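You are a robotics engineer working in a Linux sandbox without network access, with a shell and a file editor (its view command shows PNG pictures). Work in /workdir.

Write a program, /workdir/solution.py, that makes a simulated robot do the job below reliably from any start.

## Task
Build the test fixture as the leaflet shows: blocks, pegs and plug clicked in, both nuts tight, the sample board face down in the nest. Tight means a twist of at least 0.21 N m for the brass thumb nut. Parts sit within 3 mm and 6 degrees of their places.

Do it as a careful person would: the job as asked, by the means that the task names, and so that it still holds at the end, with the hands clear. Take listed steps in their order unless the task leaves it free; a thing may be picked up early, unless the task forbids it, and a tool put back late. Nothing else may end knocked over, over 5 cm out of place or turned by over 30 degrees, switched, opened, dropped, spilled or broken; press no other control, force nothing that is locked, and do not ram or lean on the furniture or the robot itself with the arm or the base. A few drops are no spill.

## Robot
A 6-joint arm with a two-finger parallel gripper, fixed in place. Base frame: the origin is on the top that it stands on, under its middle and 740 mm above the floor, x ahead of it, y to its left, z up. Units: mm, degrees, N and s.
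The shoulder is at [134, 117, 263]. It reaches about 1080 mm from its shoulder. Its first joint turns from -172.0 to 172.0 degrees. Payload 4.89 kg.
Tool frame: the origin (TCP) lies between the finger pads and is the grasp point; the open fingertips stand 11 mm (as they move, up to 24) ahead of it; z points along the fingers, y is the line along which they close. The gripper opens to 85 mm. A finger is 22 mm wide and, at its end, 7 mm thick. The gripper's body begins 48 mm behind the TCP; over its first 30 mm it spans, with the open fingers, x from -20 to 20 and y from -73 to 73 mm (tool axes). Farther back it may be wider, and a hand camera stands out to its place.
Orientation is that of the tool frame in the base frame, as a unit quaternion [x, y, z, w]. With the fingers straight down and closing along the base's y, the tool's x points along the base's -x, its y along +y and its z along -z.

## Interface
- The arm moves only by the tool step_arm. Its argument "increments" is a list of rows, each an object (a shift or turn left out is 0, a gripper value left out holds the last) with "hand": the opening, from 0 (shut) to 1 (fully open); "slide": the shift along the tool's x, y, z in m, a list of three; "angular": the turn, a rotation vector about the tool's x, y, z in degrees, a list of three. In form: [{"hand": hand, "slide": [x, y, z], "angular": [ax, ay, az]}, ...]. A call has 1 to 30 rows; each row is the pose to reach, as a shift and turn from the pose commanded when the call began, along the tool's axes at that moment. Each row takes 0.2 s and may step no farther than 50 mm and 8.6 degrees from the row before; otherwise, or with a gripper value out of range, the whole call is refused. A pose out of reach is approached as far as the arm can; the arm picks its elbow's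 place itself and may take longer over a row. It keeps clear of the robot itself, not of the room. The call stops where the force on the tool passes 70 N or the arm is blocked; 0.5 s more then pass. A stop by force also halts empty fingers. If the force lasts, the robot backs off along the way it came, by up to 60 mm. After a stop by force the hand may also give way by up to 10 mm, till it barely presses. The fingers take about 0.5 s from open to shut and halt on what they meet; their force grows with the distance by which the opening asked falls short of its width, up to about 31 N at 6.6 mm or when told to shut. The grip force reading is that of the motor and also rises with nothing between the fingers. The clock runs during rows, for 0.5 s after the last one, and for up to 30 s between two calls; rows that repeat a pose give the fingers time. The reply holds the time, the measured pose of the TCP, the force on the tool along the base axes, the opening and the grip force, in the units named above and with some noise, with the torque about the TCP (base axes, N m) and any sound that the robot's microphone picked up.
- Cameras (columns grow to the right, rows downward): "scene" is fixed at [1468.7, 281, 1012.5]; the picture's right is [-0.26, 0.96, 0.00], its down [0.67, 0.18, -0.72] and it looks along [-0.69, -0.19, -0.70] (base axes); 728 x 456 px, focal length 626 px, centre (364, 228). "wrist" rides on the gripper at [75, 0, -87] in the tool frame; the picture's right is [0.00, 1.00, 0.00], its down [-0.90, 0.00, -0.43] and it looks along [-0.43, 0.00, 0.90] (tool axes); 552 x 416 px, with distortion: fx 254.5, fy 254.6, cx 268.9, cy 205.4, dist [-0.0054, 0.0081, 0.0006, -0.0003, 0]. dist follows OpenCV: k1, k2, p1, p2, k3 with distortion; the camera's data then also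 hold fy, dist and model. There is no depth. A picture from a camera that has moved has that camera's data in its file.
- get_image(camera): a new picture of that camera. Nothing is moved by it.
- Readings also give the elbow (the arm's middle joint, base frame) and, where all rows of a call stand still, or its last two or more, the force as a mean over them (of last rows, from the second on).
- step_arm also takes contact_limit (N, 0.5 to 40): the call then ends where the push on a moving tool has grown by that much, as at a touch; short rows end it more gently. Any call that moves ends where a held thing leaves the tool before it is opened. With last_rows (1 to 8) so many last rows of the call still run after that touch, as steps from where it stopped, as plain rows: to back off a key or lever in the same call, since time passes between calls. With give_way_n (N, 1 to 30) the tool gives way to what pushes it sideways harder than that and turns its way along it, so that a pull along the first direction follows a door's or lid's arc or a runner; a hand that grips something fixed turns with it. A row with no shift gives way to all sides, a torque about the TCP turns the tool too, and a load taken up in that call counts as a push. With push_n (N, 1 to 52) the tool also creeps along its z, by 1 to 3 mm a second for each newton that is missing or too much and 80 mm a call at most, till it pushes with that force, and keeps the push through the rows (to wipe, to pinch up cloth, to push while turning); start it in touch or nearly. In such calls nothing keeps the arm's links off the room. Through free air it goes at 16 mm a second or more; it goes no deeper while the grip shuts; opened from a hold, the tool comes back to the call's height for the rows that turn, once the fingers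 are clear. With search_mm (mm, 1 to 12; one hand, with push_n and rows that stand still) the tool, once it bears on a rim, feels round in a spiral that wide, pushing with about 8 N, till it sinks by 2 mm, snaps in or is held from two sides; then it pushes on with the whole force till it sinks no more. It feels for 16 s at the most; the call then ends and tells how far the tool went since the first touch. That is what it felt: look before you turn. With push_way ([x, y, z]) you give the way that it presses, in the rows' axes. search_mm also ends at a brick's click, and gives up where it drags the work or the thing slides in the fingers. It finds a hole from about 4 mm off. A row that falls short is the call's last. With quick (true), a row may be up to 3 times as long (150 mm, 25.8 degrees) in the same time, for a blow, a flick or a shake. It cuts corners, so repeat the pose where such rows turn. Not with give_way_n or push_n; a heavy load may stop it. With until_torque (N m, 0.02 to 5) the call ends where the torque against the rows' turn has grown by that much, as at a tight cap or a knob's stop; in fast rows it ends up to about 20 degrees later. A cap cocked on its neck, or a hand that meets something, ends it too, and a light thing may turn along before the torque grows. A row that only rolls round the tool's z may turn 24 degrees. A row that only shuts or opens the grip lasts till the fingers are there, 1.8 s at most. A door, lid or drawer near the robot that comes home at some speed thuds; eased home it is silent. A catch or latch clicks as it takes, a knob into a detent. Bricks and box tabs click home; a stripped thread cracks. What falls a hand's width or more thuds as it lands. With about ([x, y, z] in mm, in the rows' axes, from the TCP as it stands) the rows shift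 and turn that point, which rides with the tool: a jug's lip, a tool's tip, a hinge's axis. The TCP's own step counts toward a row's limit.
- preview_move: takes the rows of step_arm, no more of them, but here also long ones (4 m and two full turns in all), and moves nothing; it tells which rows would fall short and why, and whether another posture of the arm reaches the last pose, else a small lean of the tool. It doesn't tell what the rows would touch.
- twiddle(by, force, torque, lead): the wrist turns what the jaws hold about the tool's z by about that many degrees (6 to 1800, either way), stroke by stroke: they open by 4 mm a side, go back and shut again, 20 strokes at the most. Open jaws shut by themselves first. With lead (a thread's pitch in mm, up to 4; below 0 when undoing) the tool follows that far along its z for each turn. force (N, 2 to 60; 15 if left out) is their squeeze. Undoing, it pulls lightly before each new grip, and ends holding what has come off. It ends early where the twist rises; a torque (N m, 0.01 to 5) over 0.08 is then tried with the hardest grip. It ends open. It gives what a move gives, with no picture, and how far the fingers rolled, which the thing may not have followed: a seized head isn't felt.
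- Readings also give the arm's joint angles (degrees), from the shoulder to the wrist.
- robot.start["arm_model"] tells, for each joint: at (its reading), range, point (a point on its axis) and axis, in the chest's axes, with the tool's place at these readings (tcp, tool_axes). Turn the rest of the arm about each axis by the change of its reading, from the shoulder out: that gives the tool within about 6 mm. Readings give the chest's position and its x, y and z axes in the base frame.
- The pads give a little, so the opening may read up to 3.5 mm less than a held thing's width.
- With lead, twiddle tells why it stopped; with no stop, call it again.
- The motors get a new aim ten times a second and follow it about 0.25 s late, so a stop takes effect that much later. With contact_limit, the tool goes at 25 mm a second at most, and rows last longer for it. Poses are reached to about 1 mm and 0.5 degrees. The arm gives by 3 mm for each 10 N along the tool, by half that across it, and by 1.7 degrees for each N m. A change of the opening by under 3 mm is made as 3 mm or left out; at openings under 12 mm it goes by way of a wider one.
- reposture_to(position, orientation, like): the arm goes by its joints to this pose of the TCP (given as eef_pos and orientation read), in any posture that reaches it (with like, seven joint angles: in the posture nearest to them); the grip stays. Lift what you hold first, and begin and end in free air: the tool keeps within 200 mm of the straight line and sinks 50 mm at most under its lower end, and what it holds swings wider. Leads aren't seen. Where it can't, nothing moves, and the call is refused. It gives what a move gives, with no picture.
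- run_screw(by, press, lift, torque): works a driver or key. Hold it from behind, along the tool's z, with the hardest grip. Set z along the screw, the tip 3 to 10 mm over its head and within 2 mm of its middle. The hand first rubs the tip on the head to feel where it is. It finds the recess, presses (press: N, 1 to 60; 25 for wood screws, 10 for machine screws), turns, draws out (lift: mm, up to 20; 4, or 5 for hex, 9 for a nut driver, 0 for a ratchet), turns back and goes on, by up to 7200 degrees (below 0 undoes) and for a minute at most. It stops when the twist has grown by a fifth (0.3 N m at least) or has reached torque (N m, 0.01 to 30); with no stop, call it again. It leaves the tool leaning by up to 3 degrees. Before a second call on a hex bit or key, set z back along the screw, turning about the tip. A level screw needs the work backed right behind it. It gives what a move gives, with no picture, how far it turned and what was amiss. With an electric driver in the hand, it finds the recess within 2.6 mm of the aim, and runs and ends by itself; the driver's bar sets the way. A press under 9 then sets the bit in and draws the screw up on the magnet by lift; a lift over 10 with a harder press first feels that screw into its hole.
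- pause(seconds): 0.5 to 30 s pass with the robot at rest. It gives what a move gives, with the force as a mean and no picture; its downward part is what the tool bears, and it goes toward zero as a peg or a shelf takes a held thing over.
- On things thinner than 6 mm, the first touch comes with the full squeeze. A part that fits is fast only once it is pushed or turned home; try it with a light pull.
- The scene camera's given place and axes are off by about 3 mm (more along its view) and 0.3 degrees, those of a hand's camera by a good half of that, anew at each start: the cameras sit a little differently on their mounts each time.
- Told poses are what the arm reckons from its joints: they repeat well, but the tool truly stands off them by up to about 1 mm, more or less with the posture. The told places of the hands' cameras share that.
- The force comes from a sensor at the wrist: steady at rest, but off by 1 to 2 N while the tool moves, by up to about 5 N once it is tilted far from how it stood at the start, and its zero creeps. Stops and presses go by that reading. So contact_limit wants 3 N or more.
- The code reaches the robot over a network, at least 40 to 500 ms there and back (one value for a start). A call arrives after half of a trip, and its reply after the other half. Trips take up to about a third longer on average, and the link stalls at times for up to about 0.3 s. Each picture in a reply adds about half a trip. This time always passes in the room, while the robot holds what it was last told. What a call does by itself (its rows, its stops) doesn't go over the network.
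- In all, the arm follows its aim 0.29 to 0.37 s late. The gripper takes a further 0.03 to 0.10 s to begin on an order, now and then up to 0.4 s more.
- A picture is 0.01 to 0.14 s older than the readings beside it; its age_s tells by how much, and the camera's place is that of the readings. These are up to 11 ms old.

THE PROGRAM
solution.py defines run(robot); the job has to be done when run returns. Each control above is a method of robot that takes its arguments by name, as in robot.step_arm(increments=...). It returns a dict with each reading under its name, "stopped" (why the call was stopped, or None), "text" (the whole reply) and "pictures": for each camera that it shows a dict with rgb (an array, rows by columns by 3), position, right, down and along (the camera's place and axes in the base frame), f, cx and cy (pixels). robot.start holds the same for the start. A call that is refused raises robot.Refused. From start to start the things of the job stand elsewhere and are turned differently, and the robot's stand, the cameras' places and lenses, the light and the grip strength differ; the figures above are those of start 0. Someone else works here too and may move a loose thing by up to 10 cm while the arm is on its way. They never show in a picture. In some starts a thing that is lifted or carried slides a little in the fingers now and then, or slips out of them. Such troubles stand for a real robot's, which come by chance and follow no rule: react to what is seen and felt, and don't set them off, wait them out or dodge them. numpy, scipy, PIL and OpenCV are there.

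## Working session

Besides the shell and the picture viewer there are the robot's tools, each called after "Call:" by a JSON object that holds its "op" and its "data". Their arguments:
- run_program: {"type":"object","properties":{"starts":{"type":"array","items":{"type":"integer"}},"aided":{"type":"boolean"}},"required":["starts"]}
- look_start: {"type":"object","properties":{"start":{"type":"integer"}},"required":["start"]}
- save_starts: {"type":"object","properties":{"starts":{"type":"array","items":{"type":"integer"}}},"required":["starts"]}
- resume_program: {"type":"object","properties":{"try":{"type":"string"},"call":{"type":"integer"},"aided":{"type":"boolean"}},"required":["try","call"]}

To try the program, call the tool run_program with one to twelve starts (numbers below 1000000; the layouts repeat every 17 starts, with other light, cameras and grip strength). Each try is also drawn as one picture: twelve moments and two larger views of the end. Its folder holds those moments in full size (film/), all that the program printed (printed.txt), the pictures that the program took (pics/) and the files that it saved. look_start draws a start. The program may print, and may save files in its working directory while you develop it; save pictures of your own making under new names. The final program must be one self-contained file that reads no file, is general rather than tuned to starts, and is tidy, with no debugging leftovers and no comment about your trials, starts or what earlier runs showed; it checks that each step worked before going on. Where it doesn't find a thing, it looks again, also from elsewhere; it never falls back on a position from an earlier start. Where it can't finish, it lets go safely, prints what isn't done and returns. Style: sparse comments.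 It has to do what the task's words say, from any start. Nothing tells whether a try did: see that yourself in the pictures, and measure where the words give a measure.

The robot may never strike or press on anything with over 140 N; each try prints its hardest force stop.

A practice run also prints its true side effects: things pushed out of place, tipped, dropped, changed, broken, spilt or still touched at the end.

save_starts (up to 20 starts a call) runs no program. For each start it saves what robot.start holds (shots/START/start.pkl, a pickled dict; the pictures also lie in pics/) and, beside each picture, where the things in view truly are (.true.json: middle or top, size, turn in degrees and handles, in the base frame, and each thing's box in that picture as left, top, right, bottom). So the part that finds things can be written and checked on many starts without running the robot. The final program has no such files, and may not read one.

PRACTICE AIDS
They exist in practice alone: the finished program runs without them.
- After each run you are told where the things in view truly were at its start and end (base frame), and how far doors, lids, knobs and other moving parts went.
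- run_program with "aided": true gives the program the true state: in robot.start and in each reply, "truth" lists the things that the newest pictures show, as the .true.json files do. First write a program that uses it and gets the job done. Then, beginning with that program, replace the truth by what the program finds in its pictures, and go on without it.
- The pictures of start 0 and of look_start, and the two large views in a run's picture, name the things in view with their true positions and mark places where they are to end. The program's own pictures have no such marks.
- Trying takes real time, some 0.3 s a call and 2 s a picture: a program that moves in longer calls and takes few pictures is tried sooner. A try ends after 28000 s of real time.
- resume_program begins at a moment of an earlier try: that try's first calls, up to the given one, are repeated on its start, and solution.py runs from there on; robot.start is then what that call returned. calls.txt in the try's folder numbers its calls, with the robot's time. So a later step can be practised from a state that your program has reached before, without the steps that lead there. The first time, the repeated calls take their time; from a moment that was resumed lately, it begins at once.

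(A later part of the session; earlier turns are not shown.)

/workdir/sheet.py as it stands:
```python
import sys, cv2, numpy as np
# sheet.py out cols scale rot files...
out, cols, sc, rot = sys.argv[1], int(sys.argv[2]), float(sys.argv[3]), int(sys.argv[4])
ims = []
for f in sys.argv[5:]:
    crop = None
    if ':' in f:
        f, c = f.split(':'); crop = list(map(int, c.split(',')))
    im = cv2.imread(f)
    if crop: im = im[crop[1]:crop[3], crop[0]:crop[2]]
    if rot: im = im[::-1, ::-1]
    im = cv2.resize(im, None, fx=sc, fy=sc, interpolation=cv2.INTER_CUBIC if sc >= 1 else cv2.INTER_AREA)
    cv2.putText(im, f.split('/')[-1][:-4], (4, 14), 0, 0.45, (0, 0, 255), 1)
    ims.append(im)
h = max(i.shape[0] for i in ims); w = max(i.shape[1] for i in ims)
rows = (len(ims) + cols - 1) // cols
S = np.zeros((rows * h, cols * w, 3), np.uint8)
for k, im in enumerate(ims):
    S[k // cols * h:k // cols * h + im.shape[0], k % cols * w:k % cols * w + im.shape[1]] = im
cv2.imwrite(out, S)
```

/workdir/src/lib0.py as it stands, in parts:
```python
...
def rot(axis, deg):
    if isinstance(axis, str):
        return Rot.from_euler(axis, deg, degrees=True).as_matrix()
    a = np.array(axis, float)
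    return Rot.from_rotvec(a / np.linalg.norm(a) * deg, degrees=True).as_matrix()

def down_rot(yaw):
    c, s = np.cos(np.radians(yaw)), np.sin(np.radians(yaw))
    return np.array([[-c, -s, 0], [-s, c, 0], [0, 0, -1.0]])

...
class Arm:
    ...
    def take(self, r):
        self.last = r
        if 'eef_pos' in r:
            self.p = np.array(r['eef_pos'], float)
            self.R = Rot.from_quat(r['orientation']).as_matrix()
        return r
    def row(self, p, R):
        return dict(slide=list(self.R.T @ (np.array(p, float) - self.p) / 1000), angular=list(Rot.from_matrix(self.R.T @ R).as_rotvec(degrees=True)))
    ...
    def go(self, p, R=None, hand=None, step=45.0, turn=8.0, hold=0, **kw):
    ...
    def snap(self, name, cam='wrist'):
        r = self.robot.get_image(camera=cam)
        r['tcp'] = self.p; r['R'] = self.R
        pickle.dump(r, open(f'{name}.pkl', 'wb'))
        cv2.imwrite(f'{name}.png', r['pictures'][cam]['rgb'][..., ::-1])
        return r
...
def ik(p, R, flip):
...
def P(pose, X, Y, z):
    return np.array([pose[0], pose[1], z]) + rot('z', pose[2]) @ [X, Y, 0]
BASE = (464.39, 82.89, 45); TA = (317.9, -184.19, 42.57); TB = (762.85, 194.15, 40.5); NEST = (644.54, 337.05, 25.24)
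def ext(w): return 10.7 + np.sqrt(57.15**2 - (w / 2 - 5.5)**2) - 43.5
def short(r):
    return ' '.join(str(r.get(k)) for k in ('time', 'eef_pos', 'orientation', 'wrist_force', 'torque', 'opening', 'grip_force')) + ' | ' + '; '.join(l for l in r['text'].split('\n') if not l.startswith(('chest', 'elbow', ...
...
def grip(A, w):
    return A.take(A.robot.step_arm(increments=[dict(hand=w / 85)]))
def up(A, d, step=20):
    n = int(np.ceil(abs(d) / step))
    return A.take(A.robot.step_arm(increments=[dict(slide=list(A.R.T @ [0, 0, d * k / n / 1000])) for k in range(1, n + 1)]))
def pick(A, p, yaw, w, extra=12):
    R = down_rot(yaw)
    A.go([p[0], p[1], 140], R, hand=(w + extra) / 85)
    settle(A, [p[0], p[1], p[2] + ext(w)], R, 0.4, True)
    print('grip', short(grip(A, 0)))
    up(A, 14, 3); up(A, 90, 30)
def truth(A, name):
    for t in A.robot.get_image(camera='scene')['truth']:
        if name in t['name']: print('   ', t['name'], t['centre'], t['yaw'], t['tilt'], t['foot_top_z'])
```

Call:
{"op": "run_program", "data": {"starts": [0], "aided": true}}

```text
start 0: the program ran to its end; ended at 293 s after 155 calls; force stops 0; side effects: fx nest is still touched; picture: runs/007_start0/film.png
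truly, at the start (base frame, mm): nest plate middle [645.0, 337.0, 16.0], turned 25.0 degrees; green spring middle [683.0, 158.0, 19.0], turned 41.0 degrees; green spring middle [713.0, 184.0, 19.0], turned 41.0 degrees; green spring middle [743.0, 210.0, 19.0], turned 41.0 degrees; green spring middle [774.0, 236.0, 19.0], turned 41.0 degrees; sample board middle [284.0, -3.0, 19.0], turned -61.0 degrees; red probe block middle [318.0, -185.0, 23.0], turned 43.0 degrees; yellow probe block middle [374.0, -134.0, 23.0], turned 43.0 degrees; blue probe block middle [262.0, -236.0, 23.0], turned 43.0 degrees; coil coupler middle [290.0, -211.0, 19.0], turned 43.0 degrees; brass thumb nut middle [842.0, 229.0, 21.0], turned 41.0 degrees; brass thumb nut middle [810.0, 267.0, 21.0], turned 41.0 degrees; white guide peg middle [715.0, 120.0, 18.0], turned 41.0 degrees; white guide peg middle [745.0, 146.0, 18.0], turned 41.0 degrees; white guide peg middle [776.0, 172.0, 18.0], turned 41.0 degrees; white guide peg middle [806.0, 198.0, 18.0], turned 41.0 degrees
truly, at the end (base frame, mm): nest plate middle [452.0, 71.0, 118.0], turned 45.0 degrees; green spring middle [361.0, 49.0, 45.0], turned 45.0 degrees; green spring middle [432.0, -22.0, 45.0], turned 45.0 degrees; green spring middle [473.0, 163.0, 45.0], turned 71.0 degrees; green spring middle [545.0, 92.0, 45.0], turned 45.0 degrees; sample board middle [284.0, -3.0, 19.0], turned -61.0 degrees; red probe block middle [432.0, 50.0, 43.0], turned 45.0 degrees; yellow probe block middle [444.0, 62.0, 43.0], turned 46.0 degrees; blue probe block middle [456.0, 74.0, 43.0], turned 44.0 degrees; coil coupler middle [478.0, 85.0, 39.0], turned 45.0 degrees; brass thumb nut middle [842.0, 229.0, 21.0], turned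 41.0 degrees; brass thumb nut middle [810.0, 267.0, 21.0], turned 41.0 degrees; white guide peg middle [715.0, 120.0, 18.0], turned 41.0 degrees; white guide peg middle [745.0, 146.0, 18.0], turned 41.0 degrees; white guide peg middle [776.0, 172.0, 18.0], turned 41.0 degrees; white guide peg middle [806.0, 198.0, 18.0], turned 41.0 degrees
65] [-0.11 -0.04 -0.  ]
grip 241.1 [773.0, 235.6, 41.5] [-0.346, 0.938, -0.001, 0.0] [-0.1, 0.2, -0.7] [-0.03, 0.01, -0.01] 16.0 30.9 | 
settle [0.45, 0.51, 0.95, 0.46, 0.75] [-0.04  0.11 -0.08]
stopped stopped in row 18: the force on the tool changed by as much as was asked; the commanded pose now lies on the row's line, as far along as the tool got time: 260.6; eef_pos: [544.2, 92.4, 67.6]; orientation: [-0.382, 0.924, 0.0, 0.001]; wrist_force: [-0.2, -0.3, -0.3]; torque: [-0.01, 0.1, 0.02]; opening: 16.0; grip_force: 31.2; joint angles: [-5.0, 24.8, 0.0, 125.2, 150.0, 89.9, -49.9]; stopped in row 18: the force on the tool changed by as much as was asked; the commanded pose now lies on the row's line, as far along as the tool got
260.6 [544.2, 92.4, 67.6] [-0.382, 0.924, 0.0, 0.001] [-0.2, -0.3, -0.3] [-0.01, 0.1, 0.02] 16.0 31.2 | stopped in row 18: the force on the tool changed by as much as was asked; the commanded pose now lies on the row's line, as far along as the tool got
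262.0 [544.9, 92.6, 67.3] [-0.382, 0.924, 0.0, 0.001] [-0.6, -0.3, -0.7] [0.03, -0.07, 0.01] 26.0 0.0 | 
== plate
settle [0.44, 0.78, 0.9, 0.77, 0.75] [ 0.35 -0.09 -0.33]
278.1 [599.8, 315.4, 40.5] [0.843, -0.538, -0.001, 0.003] [0.4, -0.1, -1.0] [-0.01, 0.05, 0.01] 30.0 0.1 | 
grip 279.5 [599.8, 315.4, 40.6] [0.843, -0.538, 0.0, 0.002] [-0.4, 0.1, -0.3] [-0.27, -0.16, -0.01] 12.8 30.5 | 
283.9 [599.8, 315.4, 70.3] [0.843, -0.538, -0.001, 0.003] [0.3, -0.3, -4.0] [-0.02, 0.2, 0.0] 12.8 30.8 | 
    nest plate [645.0, 337.0, 46.0] 25.0 0 [29.0, 62.0]
    nest plate [452.0, 71.0, 118.0] 45.0 1 [100.0, 136.0]
    green spring [361.0, 49.0, 45.0] 45.0 0 [34.0, 56.0]
    green spring [432.0, -22.0, 45.0] 45.0 0 [34.0, 56.0]
    green spring [473.0, 163.0, 45.0] 71.0 0 [34.0, 56.0]
    green spring [545.0, 92.0, 45.0] 45.0 0 [34.0, 56.0]
    sample board [284.0, -3.0, 19.0] -61.0 0 [14.0, 25.0]
    red probe block [432.0, 50.0, 43.0] 45.0 0 [26.0, 60.0]
    yellow probe block [444.0, 62.0, 43.0] 46.0 0 [26.0, 60.0]
    blue probe block [456.0, 74.0, 43.0] 44.0 0 [26.0, 60.0]
    coil coupler [478.0, 85.0, 39.0] 45.0 0 [26.0, 51.0]
    brass thumb nut [842.0, 229.0, 21.0] 41.0 0 [13.0, 28.0]
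    brass thumb nut [810.0, 267.0, 21.0] 41.0 0 [13.0, 28.0]
    white guide peg [715.0, 120.0, 18.0] 41.0 0 [6.0, 30.0]
    white guide peg [745.0, 146.0, 18.0] 41.0 0 [6.0, 30.0]
    white guide peg [776.0, 172.0, 18.0] 41.0 0 [6.0, 30.0]
    white guide peg [806.0, 198.0, 18.0] 41.0 0 [6.0, 30.0]
```

```bash
cd /workdir; R=runs/007_start0; head -42 $R/printed.txt | grep -v '^stopped' | cut -c1-380; C=":140,100,400,350"; python3 sheet.py v/a.png 4 1.5 0 $R/spring.png$C $R/pl0.png$C $R/pl1.png$C $R/pl2.png$C
```

```text
== red
settle [1.07, 0.37] [-0.34  0.24 -0.12]
grip 8.1 [319.0, -182.9, 37.7] [-0.362, 0.932, -0.002, 0.003] [-0.1, -0.3, -0.6] [0.05, 0.01, 0.0] 44.0 31.0 | 
settle [0.62, 0.77, 0.57, 0.47, 0.55] [-0.42 -0.18  0.03]
27.9 [432.8, 51.6, 57.4] [-0.383, 0.924, 0.001, -0.003] [0.0, 0.2, 1.3] [-0.01, -0.04, 0.01] 44.0 30.6 | the tool went since the first touch: [-0.2, 0.5, -7.8]; heard: snap; stopped in row 3: it sank and bears again, or is held from two sides; the commanded pose is now the measured one
29.3 [432.8, 51.6, 57.3] [-0.383, 0.924, 0.001, -0.003] [0.0, 0.1, -0.4] [0.0, 0.01, 0.02] 54.0 0.0 | 
== yellow
settle [0.38] [-0.11 -0.04  0.14]
grip 37.8 [375.3, -131.0, 37.7] [-0.364, 0.931, -0.001, 0.0] [-0.8, 0.7, 0.5] [-0.08, -0.1, 0.01] 44.0 30.8 | 
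settle [0.33, 0.31, 0.93, 0.64, 0.32] [ 0.09 -0.21  0.03]
59.5 [444.6, 64.3, 57.2] [-0.388, 0.922, -0.002, -0.004] [0.2, -0.7, 0.2] [0.1, -0.07, 0.02] 44.0 30.7 | the tool went since the first touch: [-0.7, 0.8, -7.8]; heard: snap; stopped in row 3: it sank and bears again, or is held from two sides; the commanded pose is now the measured one
61.0 [444.6, 64.3, 57.2] [-0.388, 0.922, -0.002, -0.004] [-0.3, -0.3, -0.3] [0.04, -0.03, 0.02] 54.0 0.0 | 
== blue
settle [0.51, 0.51, 0.97, 0.67, 0.6] [-0.27  0.39  0.14]
grip 77.1 [263.1, -235.2, 38.6] [-0.364, 0.931, -0.001, 0.004] [-0.5, 0.8, -0.7] [-0.07, -0.02, 0.01] 44.0 30.8 | 
settle [0.86, 0.6, 0.47, 0.74, 0.66] [-0.15  0.06 -0.08]
99.2 [456.3, 73.4, 59.1] [-0.376, 0.924, 0.059, 0.026] [-0.8, 0.4, 2.3] [-0.07, -0.02, 0.04] 44.8 31.1 | the tool went since the first touch: [0.2, -2.6, -9.0]; heard: snap; stopped in row 3: it sank and bears again, or is held from two sides; the commanded pose is now the measured one
100.6 [456.3, 73.4, 59.0] [-0.376, 0.924, 0.059, 0.026] [-0.1, 0.1, 0.4] [0.0, 0.0, 0.03] 54.4 0.0 | 
== coupler
settle [0.46, 0.46, 0.89, 0.67, 0.76] [-0.3   0.13 -0.01]
grip 117.1 [291.5, -207.9, 39.2] [-0.362, 0.932, -0.002, 0.002] [0.0, 0.2, -0.5] [-0.02, 0.01, 0.01] 32.0 30.6 | 
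settle [0.42, 1.42, 0.32, 0.16] [-0.06 -0.15 -0.33]
135.4 [479.1, 87.1, 58.8] [-0.38, 0.925, -0.003, -0.001] [0.1, -0.4, 0.5] [0.14, -0.02, 0.01] 32.0 30.2 | the tool went since the first touch: [2.0, 0.7, -8.0]; heard: snap; stopped in row 3: it sank and bears again, or is held from two sides; the commanded pose is now the measured one
136.8 [479.1, 87.1, 58.7] [-0.38, 0.925, -0.003, -0.001] [0.0, -0.1, -0.5] [0.02, 0.01, 0.02] 42.0 0.0 | 
== spring 0
settle [0.19] [ 0.24  0.33 -0.26]
grip 144.5 [681.9, 157.9, 41.7] [-0.344, 0.939, 0.003, 0.002] [0.9, -0.1, 0.5] [0.02, 0.1, 0.01] 16.0 30.3 | 
settle [0.32, 0.23] [0.12 0.3  0.03]
159.5 [360.2, 49.3, 67.3] [-0.38, 0.925, 0.001, 0.002] [0.2, 0.2, -0.8] [0.01, 0.05, 0.01] 16.0 31.2 | stopped in row 19: the force on the tool changed by as much as was asked; the commanded pose now lies on the row's line, as far along as the tool got
160.9 [360.2, 49.3, 67.4] [-0.38, 0.925, 0.001, 0.002] [0.2, 0.6, -0.4] [-0.08, 0.05, 0.01] 26.0 0.0 | 
== spring 1
settle [0.62, 0.43, 0.76, 0.28] [ 0.07  0.15 -0.37]
grip 173.7 [712.3, 184.3, 41.6] [-0.343, 0.939, 0.001, 0.001] [0.0, 0.2, -0.9] [-0.02, 0.02, 0.0] 16.0 30.9 | 
settle [0.76, 0.38, 0.38, 0.66, 0.45] [ 0.04 -0.11 -0.08]
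193.7 [430.9, -21.0, 67.3] [-0.382, 0.924, 0.0, -0.001] [-0.3, 0.0, -0.2] [0.02, -0.01, 0.0] 16.0 30.6 | stopped in row 18: the force on the tool changed by as much as was asked; the commanded pose now lies on the row's line, as far along as the tool got
195.2 [430.9, -21.1, 67.2] [-0.382, 0.924, 0.0, -0.001] [-0.1, 0.4, -0.8] [-0.05, 0.0, 0.0] 26.0 0.1 | 
== spring 2
settle [0.69, 0.65, 0.55, 0.38] [ 0.  0. -0.]
grip 208.0 [742.5, 209.7, 41.9] [-0.342, 0.94, 0.0, 0.0] [-0.1, -0.1, -1.0] [0.02, 0.01, 0.01] 16.0 31.2 | 
settle [0.58, 0.44, 0.5, 0.52, 1.05] [0.   0.   0.03]
```

View /workdir/v/a.png

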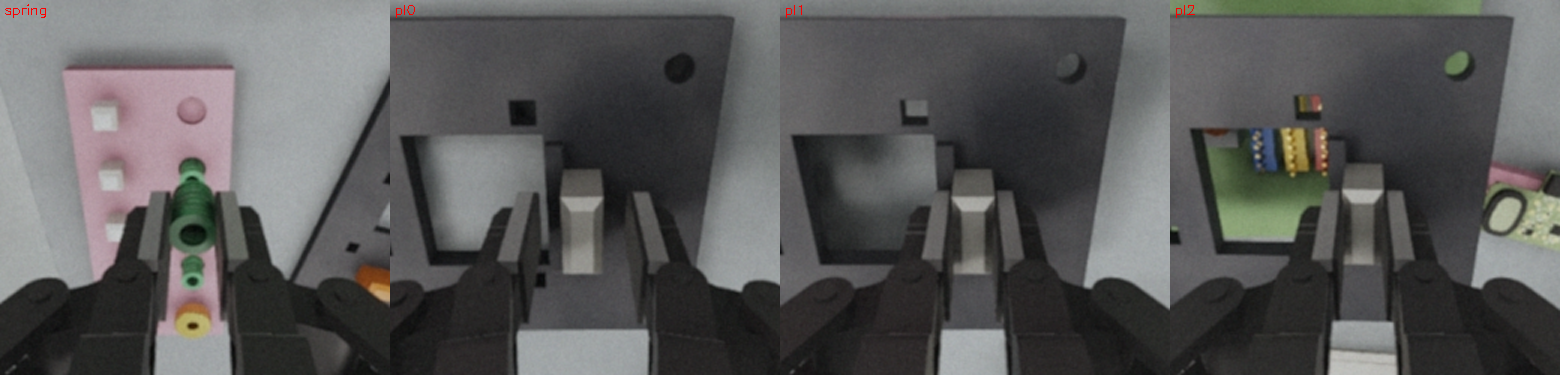

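```bash
cd /workdir; cat > src/ex6.py <<'EOF'
def run(robot):
    A = Arm(robot)
    R = down_rot(45)
    A.go(P(BASE, 0, 0, 150), R, hold=1)
    # exact relative commands in base axes
    def rel(pts):
        return A.take(robot.step_arm(increments=[dict(slide=list(R.T @ np.array(d, float) / 1000)) for d in pts]))
    rel([[0, 0, 0]])
    p0 = A.p.copy()
    for ax in range(2):
        c = np.zeros(3); out = []
        for s in [1] * 6 + [-1] * 12 + [1] * 6:
            d = np.zeros(3); d[ax] = 0.25 * s; c += d
            rel([d]); out.append('%.2f:%.1f' % (c[ax], (A.p - p0)[ax]))
        print(ax, ' '.join(out))
    rng = np.random.default_rng(0)
    for mode in ('plain', 'descend', 'dither'):
        out = []
        for i in range(7):
            d = rng.normal(size=3) * 10
            rel([d]); 
            if mode == 'plain': rel([-d, -d])
            if mode == 'descend': rel([-d + [0, 0, 10], -d + [0, 0, 5], -d + [0, 0, 2], -d, -d])
            if mode == 'dither': rel([-d + 1.6 * 0.82**k * np.array([np.cos(k * 1.57), np.sin(k * 1.57), 0]) for k in range(12)] + [-d, -d])
            out.append(str((A.p - p0).round(1)) + str(Rot.from_matrix(A.R @ R.T).as_rotvec(degrees=True).round(1)))
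        print(mode, ' '.join(out))
EOF
cat src/lib0.py src/ex6.py > solution.py
```

```text
(no output)
```

Call:
{"op": "resume_program", "data": {"try": "runs/006_start0", "call": 1}}

```text
start 0: the program ran to its end; ended at 143 s after 92 calls; force stops 0; side effects: none; picture: runs/008_start0/film.png
truly, at the start (base frame, mm): nest plate middle [645.0, 337.0, 16.0], turned 25.0 degrees; green spring middle [683.0, 158.0, 19.0], turned 41.0 degrees; green spring middle [713.0, 184.0, 19.0], turned 41.0 degrees; green spring middle [743.0, 210.0, 19.0], turned 41.0 degrees; green spring middle [774.0, 236.0, 19.0], turned 41.0 degrees; sample board middle [284.0, -3.0, 19.0], turned -61.0 degrees; red probe block middle [318.0, -185.0, 23.0], turned 43.0 degrees; yellow probe block middle [374.0, -134.0, 23.0], turned 43.0 degrees; blue probe block middle [262.0, -236.0, 23.0], turned 43.0 degrees; coil coupler middle [290.0, -211.0, 19.0], turned 43.0 degrees; brass thumb nut middle [842.0, 229.0, 21.0], turned 41.0 degrees; brass thumb nut middle [810.0, 267.0, 21.0], turned 41.0 degrees; white guide peg middle [715.0, 120.0, 18.0], turned 41.0 degrees; white guide peg middle [745.0, 146.0, 18.0], turned 41.0 degrees; white guide peg middle [776.0, 172.0, 18.0], turned 41.0 degrees; white guide peg middle [806.0, 198.0, 18.0], turned 41.0 degrees
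truly, at the end (base frame, mm): nest plate middle [645.0, 337.0, 16.0], turned 25.0 degrees; green spring middle [683.0, 158.0, 19.0], turned 41.0 degrees; green spring middle [713.0, 184.0, 19.0], turned 41.0 degrees; green spring middle [743.0, 210.0, 19.0], turned 41.0 degrees; green spring middle [774.0, 236.0, 19.0], turned 41.0 degrees; sample board middle [284.0, -3.0, 19.0], turned -61.0 degrees; red probe block middle [318.0, -185.0, 23.0], turned 43.0 degrees; yellow probe block middle [374.0, -134.0, 23.0], turned 43.0 degrees; blue probe block middle [262.0, -236.0, 23.0], turned 43.0 degrees; coil coupler middle [290.0, -211.0, 19.0], turned 43.0 degrees; brass thumb nut middle [842.0, 229.0, 21.0], turned 41.0 degrees; brass thumb nut middle [810.0, 267.0, 21.0], turned 41.0 degrees; white guide peg middle [715.0, 120.0, 18.0], turned 41.0 degrees; white guide peg middle [745.0, 146.0, 18.0], turned 41.0 degrees; white guide peg middle [776.0, 172.0, 18.0], turned 41.0 degrees; white guide peg middle [806.0, 198.0, 18.0], turned 41.0 degrees
0 0.25:0.0 0.50:0.0 0.75:0.0 1.00:1.2 1.25:1.1 1.50:1.1 1.25:1.1 1.00:1.1 0.75:1.1 0.50:0.1 0.25:0.1 0.00:0.1 -0.25:0.1 -0.50:-1.2 -0.75:-1.2 -1.00:-1.2 -1.25:-1.2 -1.50:-2.2 -1.25:-2.2 -1.00:-1.3 -0.75:-1.3 -0.50:-1.3 -0.25:-1.3 0.00:-0.1
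1 0.25:-0.7 0.50:0.6 0.75:0.6 1.00:0.6 1.25:0.6 1.50:1.5 1.25:1.5 1.00:0.4 0.75:0.5 0.50:0.5 0.25:0.5 0.00:-0.4 -0.25:-0.4 -0.50:-0.4 -0.75:-1.4 -1.00:-1.3 -1.25:-1.3 -1.50:-1.3 -1.25:-1.3 -1.00:-1.3 -0.75:-1.3 -0.50:-1.3 -0.25:-0.4 0.00:-0.5
plain [-0.1 -0.4  0.4][0.  0.3 0. ] [-0.2 -0.4  0.3][0.  0.3 0. ] [ 0.1 -0.3  0.1][0.  0.3 0. ] [-0.1  0.  -0.4][0.  0.3 0. ] [-0.2 -0.7  0.2][0.  0.3 0. ] [-0.5 -0.7  0.2][0.  0.3 0. ] [-0.4  0.1  0.4][0.  0.3 0. ]
descend [-0.2 -0.3  0.6][0.  0.3 0. ] [-0.2 -0.5  0.6][0.  0.3 0. ] [-0.4 -0.2  0.5][0.  0.3 0. ] [-0.2 -0.6  0.5][0.  0.3 0. ] [ 0.  -0.5  0.2][0.  0.3 0. ] [-0.4 -0.4  0.4][0.  0.3 0. ] [-0.6 -0.5  0.1][0.  0.3 0. ]
dither [-0.9 -0.7 -0.2][0.  0.3 0. ] [-0.1 -0.2  0. ][0.  0.3 0. ] [-0.3  0.2  0.1][0.  0.3 0. ] [-0.9 -0.4 -0.1][0.  0.3 0. ] [-0.3  0.1  0. ][0.  0.3 0. ] [-0.6  0.   0.4][0.  0.3 0. ] [-0.1 -0.2 -0.2][0.  0.3 0. ]
```

```bash
cd /workdir; cat >> src/lib0.py <<'EOF'

def settle(A, p, R, tol=0.7, log=False):
    A.go(p, R, hold=1, step=25)
    errs = []
    for i in range(3):
        e = np.array(p) - A.p; errs.append(round(float(np.hypot(*e[:2])), 2))
        if np.abs(e[:2]).max() < 0.6: break
        A.go(p, R, hold=1)
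    if log: print('settle', errs, Rot.from_matrix(A.R.T @ R).as_rotvec(degrees=True).round(2))
EOF
cat > src/ex7.py <<'EOF'
def run(robot):
    A = Arm(robot)
    settle(A, P(BASE, -67.5, 0, 130), down_rot(135), log=True)
    for i in range(7):
        r = A.take(robot.step_arm(increments=[dict(slide=[0, 0, 0.001 * k]) for k in range(1, 6)], contact_limit=8)); print(short(r)[:150])
        if r['stopped']: break
    A.snap('pl3')
    print(short(grip(A, 28))); up(A, 70)
    truth(A, 'nest')
    for k, (X, Y) in enumerate(((-97.5, -50), (62.5, 50))):
        print('== nut', k)
        pick(A, P(TB, 82.5, -25 + 50 * k, 17), TB[2] + 90, 27.5)
        if k == 0: A.snap('nut')
        A.go(P(BASE, X, Y, 150), down_rot(45))
        settle(A, P(BASE, X, Y, 86 + 4 + ext(27.5)), down_rot(45), log=True)
        print(short(A.take(robot.step_arm(increments=[{}] * 3, push_n=6, search_mm=2))))
        truth(A, 'nut')
        for i in range(8):
            r = A.take(robot.twiddle(by=720, force=15, torque=0.3, lead=1.5)); print(short(r))
            truth(A, 'nut')
            if r['stopped']: break
        A.snap(f'nut{k}')
        up(A, 60)
EOF
cat src/lib0.py src/ex7.py > solution.py; tail -3 runs/007_start0/calls.txt
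```

```text
153 291.5 s step_arm
154 291.9 s get_image
155 292.4 s get_image
```

Call:
{"op": "resume_program", "data": {"try": "runs/007_start0", "call": 153, "aided": true}}

```text
start 0: the program ran to its end; ended at 674 s after 51 calls; force stops 2, the hardest at 70 N; side effects: none; picture: runs/009_start0/film.png
truly, at the start (base frame, mm): nest plate middle [645.0, 337.0, 16.0], turned 25.0 degrees; green spring middle [683.0, 158.0, 19.0], turned 41.0 degrees; green spring middle [713.0, 184.0, 19.0], turned 41.0 degrees; green spring middle [743.0, 210.0, 19.0], turned 41.0 degrees; green spring middle [774.0, 236.0, 19.0], turned 41.0 degrees; sample board middle [284.0, -3.0, 19.0], turned -61.0 degrees; red probe block middle [318.0, -185.0, 23.0], turned 43.0 degrees; yellow probe block middle [374.0, -134.0, 23.0], turned 43.0 degrees; blue probe block middle [262.0, -236.0, 23.0], turned 43.0 degrees; coil coupler middle [290.0, -211.0, 19.0], turned 43.0 degrees; brass thumb nut middle [842.0, 229.0, 21.0], turned 41.0 degrees; brass thumb nut middle [810.0, 267.0, 21.0], turned 41.0 degrees; white guide peg middle [715.0, 120.0, 18.0], turned 41.0 degrees; white guide peg middle [745.0, 146.0, 18.0], turned 41.0 degrees; white guide peg middle [776.0, 172.0, 18.0], turned 41.0 degrees; white guide peg middle [806.0, 198.0, 18.0], turned 41.0 degrees
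truly, at the end (base frame, mm): nest plate middle [452.0, 71.0, 72.0], turned 45.0 degrees; sample board middle [284.0, -3.0, 19.0], turned -61.0 degrees; red probe block middle [432.0, 50.0, 43.0], turned 45.0 degrees; yellow probe block middle [444.0, 62.0, 43.0], turned 46.0 degrees; blue probe block middle [456.0, 74.0, 43.0], turned 44.0 degrees; brass thumb nut middle [431.0, -21.0, 75.0], turned -98.0 degrees; brass thumb nut middle [474.0, 163.0, 74.0], turned 138.0 degrees; white guide peg middle [715.0, 120.0, 18.0], turned 41.0 degrees; white guide peg middle [745.0, 146.0, 18.0], turned 41.0 degrees; white guide peg middle [776.0, 172.0, 18.0], turned 41.0 degrees; white guide peg middle [806.0, 198.0, 18.0], turned 41.0 degrees; coding plug middle [346.0, -159.0, 27.0], turned 43.0 degrees; leaflet middle [306.0, 357.0, 133.0], turned 39.0 degrees; sample rest middle [284.0, -3.0, 7.0], turned 29.0 degrees; spring holder middle [763.0, 194.0, 7.0], turned 41.0 degrees; probe block holder middle [318.0, -185.0, 7.0], turned 43.0 degrees
1.2 0.0 | fingers rolled: 720.0; strokes: 5
    brass thumb nut [431.0, -21.0, 76.0] -59.0 0 [68.0, 83.0]
    brass thumb nut [810.0, 267.0, 21.0] 41.0 0 [13.0, 28.0]
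464.8 [430.7, -20.3, 92.2] [-0.057, 0.998, -0.011, 0.004] [0.3, -0.6, -1.8] [0.09, 0.06, 0.01] 29.2 0.0 | stops so far: 1, the hardest at 70 N; stopped: the force on the tool passed its limit at 70 N (the readings are from after the stop); the commanded pose is now the measured one; fingers rolled: 400.0; strokes: 3
    brass thumb nut [431.0, -21.0, 75.0] -98.0 0 [67.0, 82.0]
    brass thumb nut [810.0, 267.0, 21.0] 41.0 0 [13.0, 28.0]
== nut 1
settle [0.36] [-0.31  0.14 -0.4 ]
grip 475.3 [809.6, 266.8, 41.4] [0.907, -0.422, 0.0, -0.003] [-0.8, -0.2, -0.6] [0.02, -0.08, 0.02] 28.0 31.0 | stops so far: 1, the hardest at 70 N
settle [0.58] [ 0.15 -0.06  0.03]
503.2 [472.1, 161.5, 101.4] [-0.35, 0.937, 0.007, 0.004] [3.0, 3.9, -2.4] [0.0, 0.07, 0.0] 27.6 31.1 | the tool went since the first touch: [-0.5, -0.7, -0.2]; stops so far: 1, the hardest at 70 N
    brass thumb nut [431.0, -21.0, 75.0] -98.0 0 [67.0, 82.0]
    brass thumb nut [474.0, 162.0, 83.0] -43.0 0 [75.0, 90.0]
545.9 [472.9, 163.1, 99.0] [0.936, 0.352, 0.005, -0.002] [-0.1, 0.4, -1.6] [-0.04, 0.0, 0.01] 42.4 0.0 | stops so far: 1, the hardest at 70 N; fingers rolled: 720.0; strokes: 5
    brass thumb nut [431.0, -21.0, 75.0] -98.0 0 [67.0, 82.0]
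    brass thumb nut [474.0, 163.0, 79.0] -37.0 0 [72.0, 87.0]
597.0 [472.3, 162.6, 96.3] [0.934, 0.357, 0.011, 0.003] [0.6, -0.2, -1.6] [0.05, 0.1, 0.01] 41.2 0.0 | stops so far: 1, the hardest at 70 N; fingers rolled: 720.0; strokes: 5
    brass thumb nut [431.0, -21.0, 75.0] -98.0 0 [67.0, 82.0]
    brass thumb nut [474.0, 163.0, 77.0] -33.0 0 [69.0, 84.0]
648.3 [472.2, 162.4, 93.6] [0.934, 0.357, 0.011, 0.009] [-0.2, -0.1, -0.6] [0.02, -0.01, 0.02] 41.2 0.0 | stops so far: 1, the hardest at 70 N; fingers rolled: 720.0; strokes: 5
    brass thumb nut [431.0, -21.0, 75.0] -98.0 0 [67.0, 82.0]
    brass thumb nut [474.0, 163.0, 74.0] -33.0 0 [67.0, 82.0]
671.0 [472.8, 162.7, 92.3] [-0.274, 0.962, -0.007, 0.01] [0.6, 1.0, -1.1] [-0.06, 0.05, -0.01] 27.2 30.6 | stops so far: 2, the hardest at 70 N; stopped: the force on the tool passed its limit at 70 N (the readings are from after the stop); the commanded pose is now the measured one; fingers rolled: 190.0; strokes: 2
    brass thumb nut [431.0, -21.0, 75.0] -98.0 0 [67.0, 82.0]
    brass thumb nut [474.0, 163.0, 73.0] 137.0 0 [66.0, 81.0]
```

```bash
cd /workdir; cut -c1-420 runs/009_start0/printed.txt | head -40
```

```text
settle [0.76, 0.35] [ 0.02 -0.26 -0.18]
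296.4 [417.1, 35.5, 125.5] [0.923, -0.384, 0.002, 0.001] [0.9, 0.8, -3.8] [-0.07, 0.1, -0.04] 12.8 30.9 | 
298.4 [417.2, 35.8, 120.0] [0.923, -0.384, 0.002, 0.002] [0.6, -0.1, -4.0] [0.0, 0.09, -0.04] 12.8 31.5 | 
300.4 [416.8, 36.0, 115.5] [0.924, -0.383, 0.002, 0.002] [0.7, 0.6, -3.8] [-0.13, 0.13, 0.05] 12.8 30.9 | 
302.4 [416.8, 35.8, 110.8] [0.923, -0.384, 0.002, 0.001] [0.7, 1.2, -3.6] [-0.08, 0.03, 0.01] 12.8 30.2 | 
304.4 [417.1, 35.7, 105.0] [0.923, -0.384, 0.002, 0.002] [0.9, 0.3, -3.8] [-0.1, 0.16, 0.03] 12.8 30.9 | 
306.6 [417.4, 35.5, 101.1] [0.924, -0.383, 0.003, -0.002] [-0.5, -0.2, -0.6] [0.08, -0.06, 0.04] 12.8 31.2 | 
308.2 [417.2, 35.7, 100.9] [0.923, -0.384, 0.003, -0.002] [0.4, 0.5, -2.4] [-0.06, 0.07, -0.03] 12.8 30.5 | stopped in row 4: the force on the tool ch
310.1 [417.3, 35.7, 101.1] [0.924, -0.383, 0.002, -0.001] [-0.1, 0.2, -0.3] [-0.04, 0.01, 0.02] 27.6 0.0 | 
    nest plate [452.0, 71.0, 72.0] 45.0 0 [56.0, 88.0]
== nut 0
settle [0.77, 0.08] [ 0.15  0.06 -0.04]
grip 320.7 [841.9, 228.8, 41.2] [0.908, -0.419, -0.001, 0.001] [0.3, 0.2, -0.8] [-0.01, 0.04, 0.04] 28.0 30.3 | 
settle [0.09] [0.   0.   0.03]
336.3 [430.2, -21.0, 101.2] [-0.388, 0.922, -0.002, 0.003] [1.0, -0.8, -0.2] [0.0, -0.02, 0.02] 27.2 30.7 | the tool went since the first touch: [-0.3, 0.0, -0.1]; stopped in row 3: it sank and bears again, or is held from two sides; the commanded pose is now the measured one
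    brass thumb nut [431.0, -21.0, 81.0] -57.0 0 [73.0, 88.0]
    brass thumb nut [810.0, 267.0, 21.0] 41.0 0 [13.0, 28.0]
379.4 [430.0, -21.1, 97.8] [0.921, 0.389, 0.002, 0.006] [0.2, -0.4, -1.4] [0.07, 0.03, 0.0] 41.2 0.1 | fingers rolled: 720.0; strokes: 5
    brass thumb nut [431.0, -21.0, 78.0] -58.0 0 [71.0, 86.0]
    brass thumb nut [810.0, 267.0, 21.0] 41.0 0 [13.0, 28.0]
430.6 [430.4, -20.7, 95.3] [0.92, 0.392, -0.001, 0.007] [0.2, 0.0, -1.6] [0.01, 0.05, 0.0] 41.2 0.0 | fingers rolled: 720.0; strokes: 5
    brass thumb nut [431.0, -21.0, 76.0] -59.0 0 [68.0, 83.0]
    brass thumb nut [810.0, 267.0, 21.0] 41.0 0 [13.0, 28.0]
464.8 [430.7, -20.3, 92.2] [-0.057, 0.998, -0.011, 0.004] [0.3, -0.6, -1.8] [0.09, 0.06, 0.01] 29.2 0.0 | stops so far: 1, the hardest at 70 N; stopped: the force on the tool passed its limit at 70 N (the readings are from after the stop); the commanded pose is now the measured one; fingers rolled: 400.0; strokes: 3
    brass thumb nut [431.0, -21.0, 75.0] -98.0 0 [67.0, 82.0]
    brass thumb nut [810.0, 267.0, 21.0] 41.0 0 [13.0, 28.0]
== nut 1
settle [0.36] [-0.31  0.14 -0.4 ]
grip 475.3 [809.6, 266.8, 41.4] [0.907, -0.422, 0.0, -0.003] [-0.8, -0.2, -0.6] [0.02, -0.08, 0.02] 28.0 31.0 | stops so far: 1, the hardest at 70 N
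settle [0.58] [ 0.15 -0.06  0.03]
503.2 [472.1, 161.5, 101.4] [-0.35, 0.937, 0.007, 0.004] [3.0, 3.9, -2.4] [0.0, 0.07, 0.0] 27.6 31.1 | the tool went since the first touch: [-0.5, -0.7, -0.2]; stops so far: 1, the hardest at 70 N
    brass thumb nut [431.0, -21.0, 75.0] -98.0 0 [67.0, 82.0]
    brass thumb nut [474.0, 162.0, 83.0] -43.0 0 [75.0, 90.0]
545.9 [472.9, 163.1, 99.0] [0.936, 0.352, 0.005, -0.002] [-0.1, 0.4, -1.6] [-0.04, 0.0, 0.01] 42.4 0.0 | stops so far: 1, the hardest at 70 N; fingers rolled: 720.0; strokes: 5
    brass thumb nut [431.0, -21.0, 75.0] -98.0 0 [67.0, 82.0]
    brass thumb nut [474.0, 163.0, 79.0] -37.0 0 [72.0, 87.0]
597.0 [472.3, 162.6, 96.3] [0.934, 0.357, 0.011, 0.003] [0.6, -0.2, -1.6] [0.05, 0.1, 0.01] 41.2 0.0 | stops so far: 1, the hardest at 70 N; fingers rolled: 720.0; strokes: 5
    brass thumb nut [431.0, -21.0, 75.0] -98.0 0 [67.0, 82.0]
    brass thumb nut [474.0, 163.0, 77.0] -33.0 0 [69.0, 84.0]
648.3 [472.2, 162.4, 93.6] [0.934, 0.357, 0.011, 0.009] [-0.2, -0.1, -0.6] [0.02, -0.01, 0.02] 41.2 0.0 | stops so far: 1, the hardest at 70 N; fingers rolled: 720.0; strokes: 5
```

```bash
cd /workdir; grep -n twiddle runs/009_start0/calls.txt; cat > src/ex8.py <<'EOF'
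def run(robot):
    A = Arm(robot)
    print(short(A.last))
    print(A.last['joint angles'], A.last.get("joints allow a turn about the tool's z of"))
    c = P(BASE, -97.5, -50, 0)
    up(A, 40)
    A.go([c[0], c[1], 135], down_rot(90), hand=40 / 85)
    A.go([c[0], c[1], 135], down_rot(140))
    settle(A, [c[0], c[1], 97], down_rot(140), log=True)
    print(short(grip(A, 0)))
    for s in range(3):
        for i in range(6):
            r = A.take(robot.step_arm(increments=[dict(angular=[0, 0, 16 * k], slide=[0, 0, 0.00125 * 16 * k / 360]) for k in (1, 2, 3)], until_torque=0.3))
            print(short(r)[:200])
            if r['stopped']: break
        truth(A, 'nut')
        print(short(grip(A, 38)))
        if r['stopped']: break
        A.take(robot.step_arm(increments=[dict(angular=[0, 0, -18 * k]) for k in range(1, 9)]))
        A.take(robot.step_arm(increments=[dict(angular=[0, 0, -18 * k]) for k in range(1, 9)]))
        print(short(grip(A, 0)))
EOF
cat src/lib0.py src/ex8.py > solution.py
```

```text
178:178 379.4 s twiddle
180:180 430.6 s twiddle
182:182 464.8 s twiddle
195:195 545.9 s twiddle
197:197 597.0 s twiddle
199:199 648.3 s twiddle
201:201 671.0 s twiddle
```

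Call:
{"op": "resume_program", "data": {"try": "runs/009_start0", "call": 180, "aided": true}}

```text
start 0: the program ran to its end; ended at 496 s after 41 calls; force stops 0; side effects: none; picture: runs/010_start0/film.png
truly, at the start (base frame, mm): nest plate middle [645.0, 337.0, 16.0], turned 25.0 degrees; green spring middle [683.0, 158.0, 19.0], turned 41.0 degrees; green spring middle [713.0, 184.0, 19.0], turned 41.0 degrees; green spring middle [743.0, 210.0, 19.0], turned 41.0 degrees; green spring middle [774.0, 236.0, 19.0], turned 41.0 degrees; sample board middle [284.0, -3.0, 19.0], turned -61.0 degrees; red probe block middle [318.0, -185.0, 23.0], turned 43.0 degrees; yellow probe block middle [374.0, -134.0, 23.0], turned 43.0 degrees; blue probe block middle [262.0, -236.0, 23.0], turned 43.0 degrees; coil coupler middle [290.0, -211.0, 19.0], turned 43.0 degrees; brass thumb nut middle [842.0, 229.0, 21.0], turned 41.0 degrees; brass thumb nut middle [810.0, 267.0, 21.0], turned 41.0 degrees; white guide peg middle [715.0, 120.0, 18.0], turned 41.0 degrees; white guide peg middle [745.0, 146.0, 18.0], turned 41.0 degrees; white guide peg middle [776.0, 172.0, 18.0], turned 41.0 degrees; white guide peg middle [806.0, 198.0, 18.0], turned 41.0 degrees
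truly, at the end (base frame, mm): nest plate middle [452.0, 71.0, 72.0], turned 45.0 degrees; sample board middle [284.0, -3.0, 19.0], turned -61.0 degrees; red probe block middle [432.0, 50.0, 43.0], turned 45.0 degrees; yellow probe block middle [444.0, 62.0, 43.0], turned 46.0 degrees; brass thumb nut middle [431.0, -21.0, 76.0], turned -45.0 degrees; brass thumb nut middle [810.0, 267.0, 21.0], turned 41.0 degrees; white guide peg middle [715.0, 120.0, 18.0], turned 41.0 degrees; white guide peg middle [745.0, 146.0, 18.0], turned 41.0 degrees; white guide peg middle [776.0, 172.0, 18.0], turned 41.0 degrees; white guide peg middle [806.0, 198.0, 18.0], turned 41.0 degrees; coding plug middle [346.0, -159.0, 27.0], turned 43.0 degrees; sample rest middle [284.0, -3.0, 7.0], turned 29.0 degrees; probe block holder middle [318.0, -185.0, 7.0], turned 43.0 degrees; leaflet middle [306.0, 357.0, 133.0], turned 39.0 degrees; spring holder middle [763.0, 194.0, 7.0], turned 41.0 degrees
t th
449.8 [426.0, -30.7, 131.9] [0.981, -0.196, 0.001, -0.013] [0.4, -0.5, -1.6] [0.1, 0.09, 0.0] 0.0 25.3 | out of reach, approached as far as the arm can: row 1 (row 1: joint 6 at its end (1 is at the s
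    brass thumb nut [431.0, -21.0, 76.0] -45.0 0 [68.0, 83.0]
    brass thumb nut [810.0, 267.0, 21.0] 41.0 0 [13.0, 28.0]
451.8 [426.0, -30.7, 131.9] [0.981, -0.196, 0.001, -0.013] [0.3, -0.5, -1.5] [0.09, 0.07, 0.0] 38.0 0.0 | 
458.4 [426.1, -31.5, 131.6] [-0.677, 0.736, 0.007, 0.013] [0.0, -0.1, -1.2] [0.03, 0.01, 0.0] 0.0 24.9 | 
460.0 [426.0, -31.5, 131.5] [-0.318, 0.948, 0.013, 0.009] [0.1, 0.2, -1.4] [-0.02, 0.02, 0.01] 0.0 25.5 | 
461.6 [425.9, -31.5, 131.4] [0.093, 0.996, 0.015, 0.001] [0.2, -0.1, -1.0] [0.01, 0.04, 0.0] 0.0 24.7 | 
463.3 [426.2, -31.5, 131.5] [0.492, 0.871, 0.012, -0.004] [-0.7, 0.3, -0.9] [-0.04, -0.07, 0.0] 0.0 24.9 | 
464.9 [426.0, -31.5, 131.3] [0.803, 0.596, 0.011, -0.012] [-0.2, 0.2, -1.4] [-0.02, 0.0, 0.02] 0.0 25.0 | 
466.5 [425.9, -31.0, 131.3] [0.976, 0.218, 0.008, -0.014] [0.5, 0.6, -1.1] [-0.07, 0.08, 0.01] 0.0 24.7 | 
468.1 [426.0, -31.1, 130.9] [0.98, -0.198, 0.0, -0.016] [-0.6, 0.1, -1.8] [0.02, -0.07, 0.0] 0.0 25.1 | 
    brass thumb nut [431.0, -21.0, 76.0] -45.0 0 [68.0, 83.0]
    brass thumb nut [810.0, 267.0, 21.0] 41.0 0 [13.0, 28.0]
470.1 [426.0, -31.1, 131.1] [0.98, -0.197, 0.0, -0.017] [-0.7, 0.5, -1.6] [-0.04, -0.1, 0.0] 38.0 0.0 | 
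477.0 [426.2, -31.2, 130.8] [-0.676, 0.737, 0.01, 0.014] [-0.2, 0.1, -1.3] [-0.01, -0.01, 0.01] 0.0 24.7 | 
478.6 [426.2, -31.2, 130.8] [-0.32, 0.947, 0.014, 0.007] [0.1, -0.1, -1.5] [0.03, 0.03, 0.01] 0.0 24.9 | 
480.3 [425.7, -31.4, 130.8] [0.094, 0.995, 0.014, 0.002] [-0.1, 0.2, -1.8] [-0.02, -0.01, -0.01] 0.0 24.6 | 
481.9 [425.7, -31.4, 129.8] [0.492, 0.87, 0.015, -0.007] [-0.7, 0.6, -1.4] [-0.08, -0.08, 0.01] 0.0 24.7 | 
483.5 [425.8, -31.4, 129.7] [0.803, 0.595, 0.013, -0.012] [0.0, -0.1, -0.9] [0.03, 0.0, 0.01] 0.0 25.0 | 
485.2 [425.5, -30.9, 129.6] [0.976, 0.217, 0.005, -0.013] [-0.1, -0.4, -1.7] [0.07, 0.01, 0.0] 0.0 25.6 | 
486.8 [425.7, -31.0, 129.6] [0.98, -0.197, -0.001, -0.014] [0.5, -0.5, -1.4] [0.08, 0.07, 0.01] 0.0 25.0 | 
    brass thumb nut [431.0, -21.0, 76.0] -45.0 0 [68.0, 83.0]
    brass thumb nut [810.0, 267.0, 21.0] 41.0 0 [13.0, 28.0]
488.8 [425.7, -31.0, 129.6] [0.981, -0.196, -0.001, -0.014] [0.2, -0.6, -1.3] [0.09, 0.03, 0.01] 38.0 0.1 | 
495.6 [425.3, -31.1, 129.3] [-0.676, 0.737, 0.007, 0.013] [0.1, -0.2, -1.1] [0.04, 0.03, 0.03] 0.0 24.2 |
```

```bash
cd /workdir; cut -c1-260 runs/010_start0/printed.txt | head -14
```

```text
430.4 [430.8, -20.6, 95.6] [0.923, 0.385, -0.009, -0.002] [-0.3, 0.2, -1.2] [-0.04, -0.01, -0.01] 42.0 0.1 | fingers rolled: 720.0; strokes: 5
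[-24.0, 8.5, 0.0, 142.9, 150.6, 90.5, 110.7] None
stopped None time: 437.1; eef_pos: [429.4, -23.7, 134.2]; orientation: [0.984, -0.179, -0.003, -0.001]; wrist_force: [0.1, 0.1, -1.0]; torque: [0.02, 0.02, 0.0]; opening: 38.8; grip_force: 0.1; joint angles: [-25.0, 1.1, 0.0, 141.4, 142.0, 89.9, 175.6]; out of
stopped None time: 438.4; eef_pos: [429.3, -23.6, 133.0]; orientation: [0.984, -0.179, -0.003, -0.001]; wrist_force: [-0.5, 0.1, -0.9]; torque: [-0.01, -0.07, 0.0]; opening: 38.8; grip_force: 0.0; joint angles: [-25.0, 1.3, 0.0, 141.5, 142.3, 89.9, 175.6]; out
stopped None time: 439.7; eef_pos: [428.7, -25.3, 133.1]; orientation: [0.984, -0.179, -0.001, -0.008]; wrist_force: [0.9, 1.2, -1.3]; torque: [-0.16, 0.14, 0.0]; opening: 38.8; grip_force: 0.1; joint angles: [-25.7, 1.0, 0.0, 141.8, 142.4, 89.2, 174.9]; out o
stopped None time: 440.9; eef_pos: [428.6, -25.1, 132.4]; orientation: [0.983, -0.183, -0.001, -0.007]; wrist_force: [0.6, 0.4, -0.8]; torque: [-0.04, 0.1, 0.0]; opening: 38.8; grip_force: 0.1; joint angles: [-25.7, 1.2, 0.0, 141.8, 142.6, 89.2, 175.4]; out of
settle [2.69, 2.66, 4.42] [-0.72  0.38 18.91]
442.3 [428.9, -26.0, 132.1] [0.983, -0.183, -0.001, -0.007] [0.3, 0.2, -1.0] [-0.01, 0.06, -0.01] 0.0 24.6 | 
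443.6 [427.7, -25.9, 132.0] [0.983, -0.183, -0.001, -0.007] [0.2, 0.5, -1.0] [-0.06, 0.06, -0.01] 0.0 25.1 | out of reach, approached as far as the arm can: row 1 (row 1: joint 6 at its end (1 is at t
444.9 [427.4, -27.5, 132.0] [0.982, -0.188, -0.001, -0.007] [0.6, 0.3, -2.2] [-0.04, 0.1, 0.01] 0.0 25.1 | out of reach, approached as far as the arm can: row 1 (row 1: joint 6 at its end (1 is at the
446.1 [427.4, -28.3, 131.9] [0.981, -0.192, -0.003, -0.011] [0.2, 0.2, -1.4] [-0.01, 0.04, 0.01] 0.0 24.6 | out of reach, approached as far as the arm can: row 1 (row 1: joint 6 at its end (1 is at th
447.4 [426.6, -29.5, 132.0] [0.981, -0.192, -0.003, -0.011] [0.2, 0.3, -1.2] [-0.02, 0.04, 0.01] 0.0 24.8 | out of reach, approached as far as the arm can: row 1 (row 1: joint 6 at its end (1 is at th
448.6 [426.1, -30.8, 132.0] [0.981, -0.196, 0.001, -0.013] [0.3, -0.4, -1.3] [0.08, 0.07, -0.01] 0.0 24.7 | out of reach, approached as far as the arm can: row 1 (row 1: joint 6 at its end (1 is at th
449.8 [426.0, -30.7, 131.9] [0.981, -0.196, 0.001, -0.013] [0.4, -0.5, -1.6] [0.1, 0.09, 0.0] 0.0 25.3 | out of reach, approached as far as the arm can: row 1 (row 1: joint 6 at its end (1 is at the s
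```

```bash
cd /workdir; cat >> src/lib0.py <<'EOF'

def align(a, b):
    v = np.cross(a, b); s = np.linalg.norm(v)
    return np.eye(3) if s < 1e-9 else rot(v, np.degrees(np.arctan2(s, a @ b)))

def path(p0, R0, p1, R1, step=45., turn=8.):
    q0, q1 = ik(p0, R0, 0), ik(p1, R1, 0)
    tilt = Rot.from_matrix(align(R0[:, 2], R1[:, 2])).as_rotvec()
    n = 1
    while True:
        out = []
        for t in np.arange(1, n + 1) / n:
            p = p0 + t * (p1 - p0)
            R = Rot.from_rotvec(tilt * t).as_matrix() @ R0
            R = R @ rot('z', q0[6] + t * (q1[6] - q0[6]) - ik(p, R, 0)[6])
            out.append((p, R))
        prev = [(p0, R0)] + out
        if all(np.linalg.norm(a[0] - b[0]) <= step and np.degrees(Rot.from_matrix(a[1].T @ b[1]).magnitude()) <= turn for a, b in zip(prev, out)):
            return out
        n += 1 + n // 4

def go(self, p, R=None, hand=None, step=45.0, turn=8.0, hold=0, **kw):
    R = self.R if R is None else R
    p = np.array(p, float)
    while True:
        way = path(self.p, self.R, p, R, step, turn)
        m = min(len(way), 20)
        rows = [self.row(*w) for w in way[:m] + [way[m - 1]] * hold]
        if hand is not None:
            for r in rows: r['hand'] = hand
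        r = self.take(self.robot.step_arm(increments=rows, **kw))
        if r['stopped'] or 'out of reach' in r['text']:
            print('stopped', short(r))
            return r
        if m == len(way):
            return r
Arm.go = go
EOF
cat src/lib0.py src/ex8.py > solution.py; sed -i "s/def truth(A, name):/def truth(A, name, n=9):/; s/for t in A.robot.get_image(camera='scene')\['truth'\]:/for t in [t for t in A.robot.get_image(camera='scene')['truth'] if name in t['name']][:n]:/" src/lib0.py; sed -i "s/truth(A, 'nut')/truth(A, 'nut', 1)/" src/ex8.py; cat src/lib0.py src/ex8.py > solution.py
```

```text
(no output)
```

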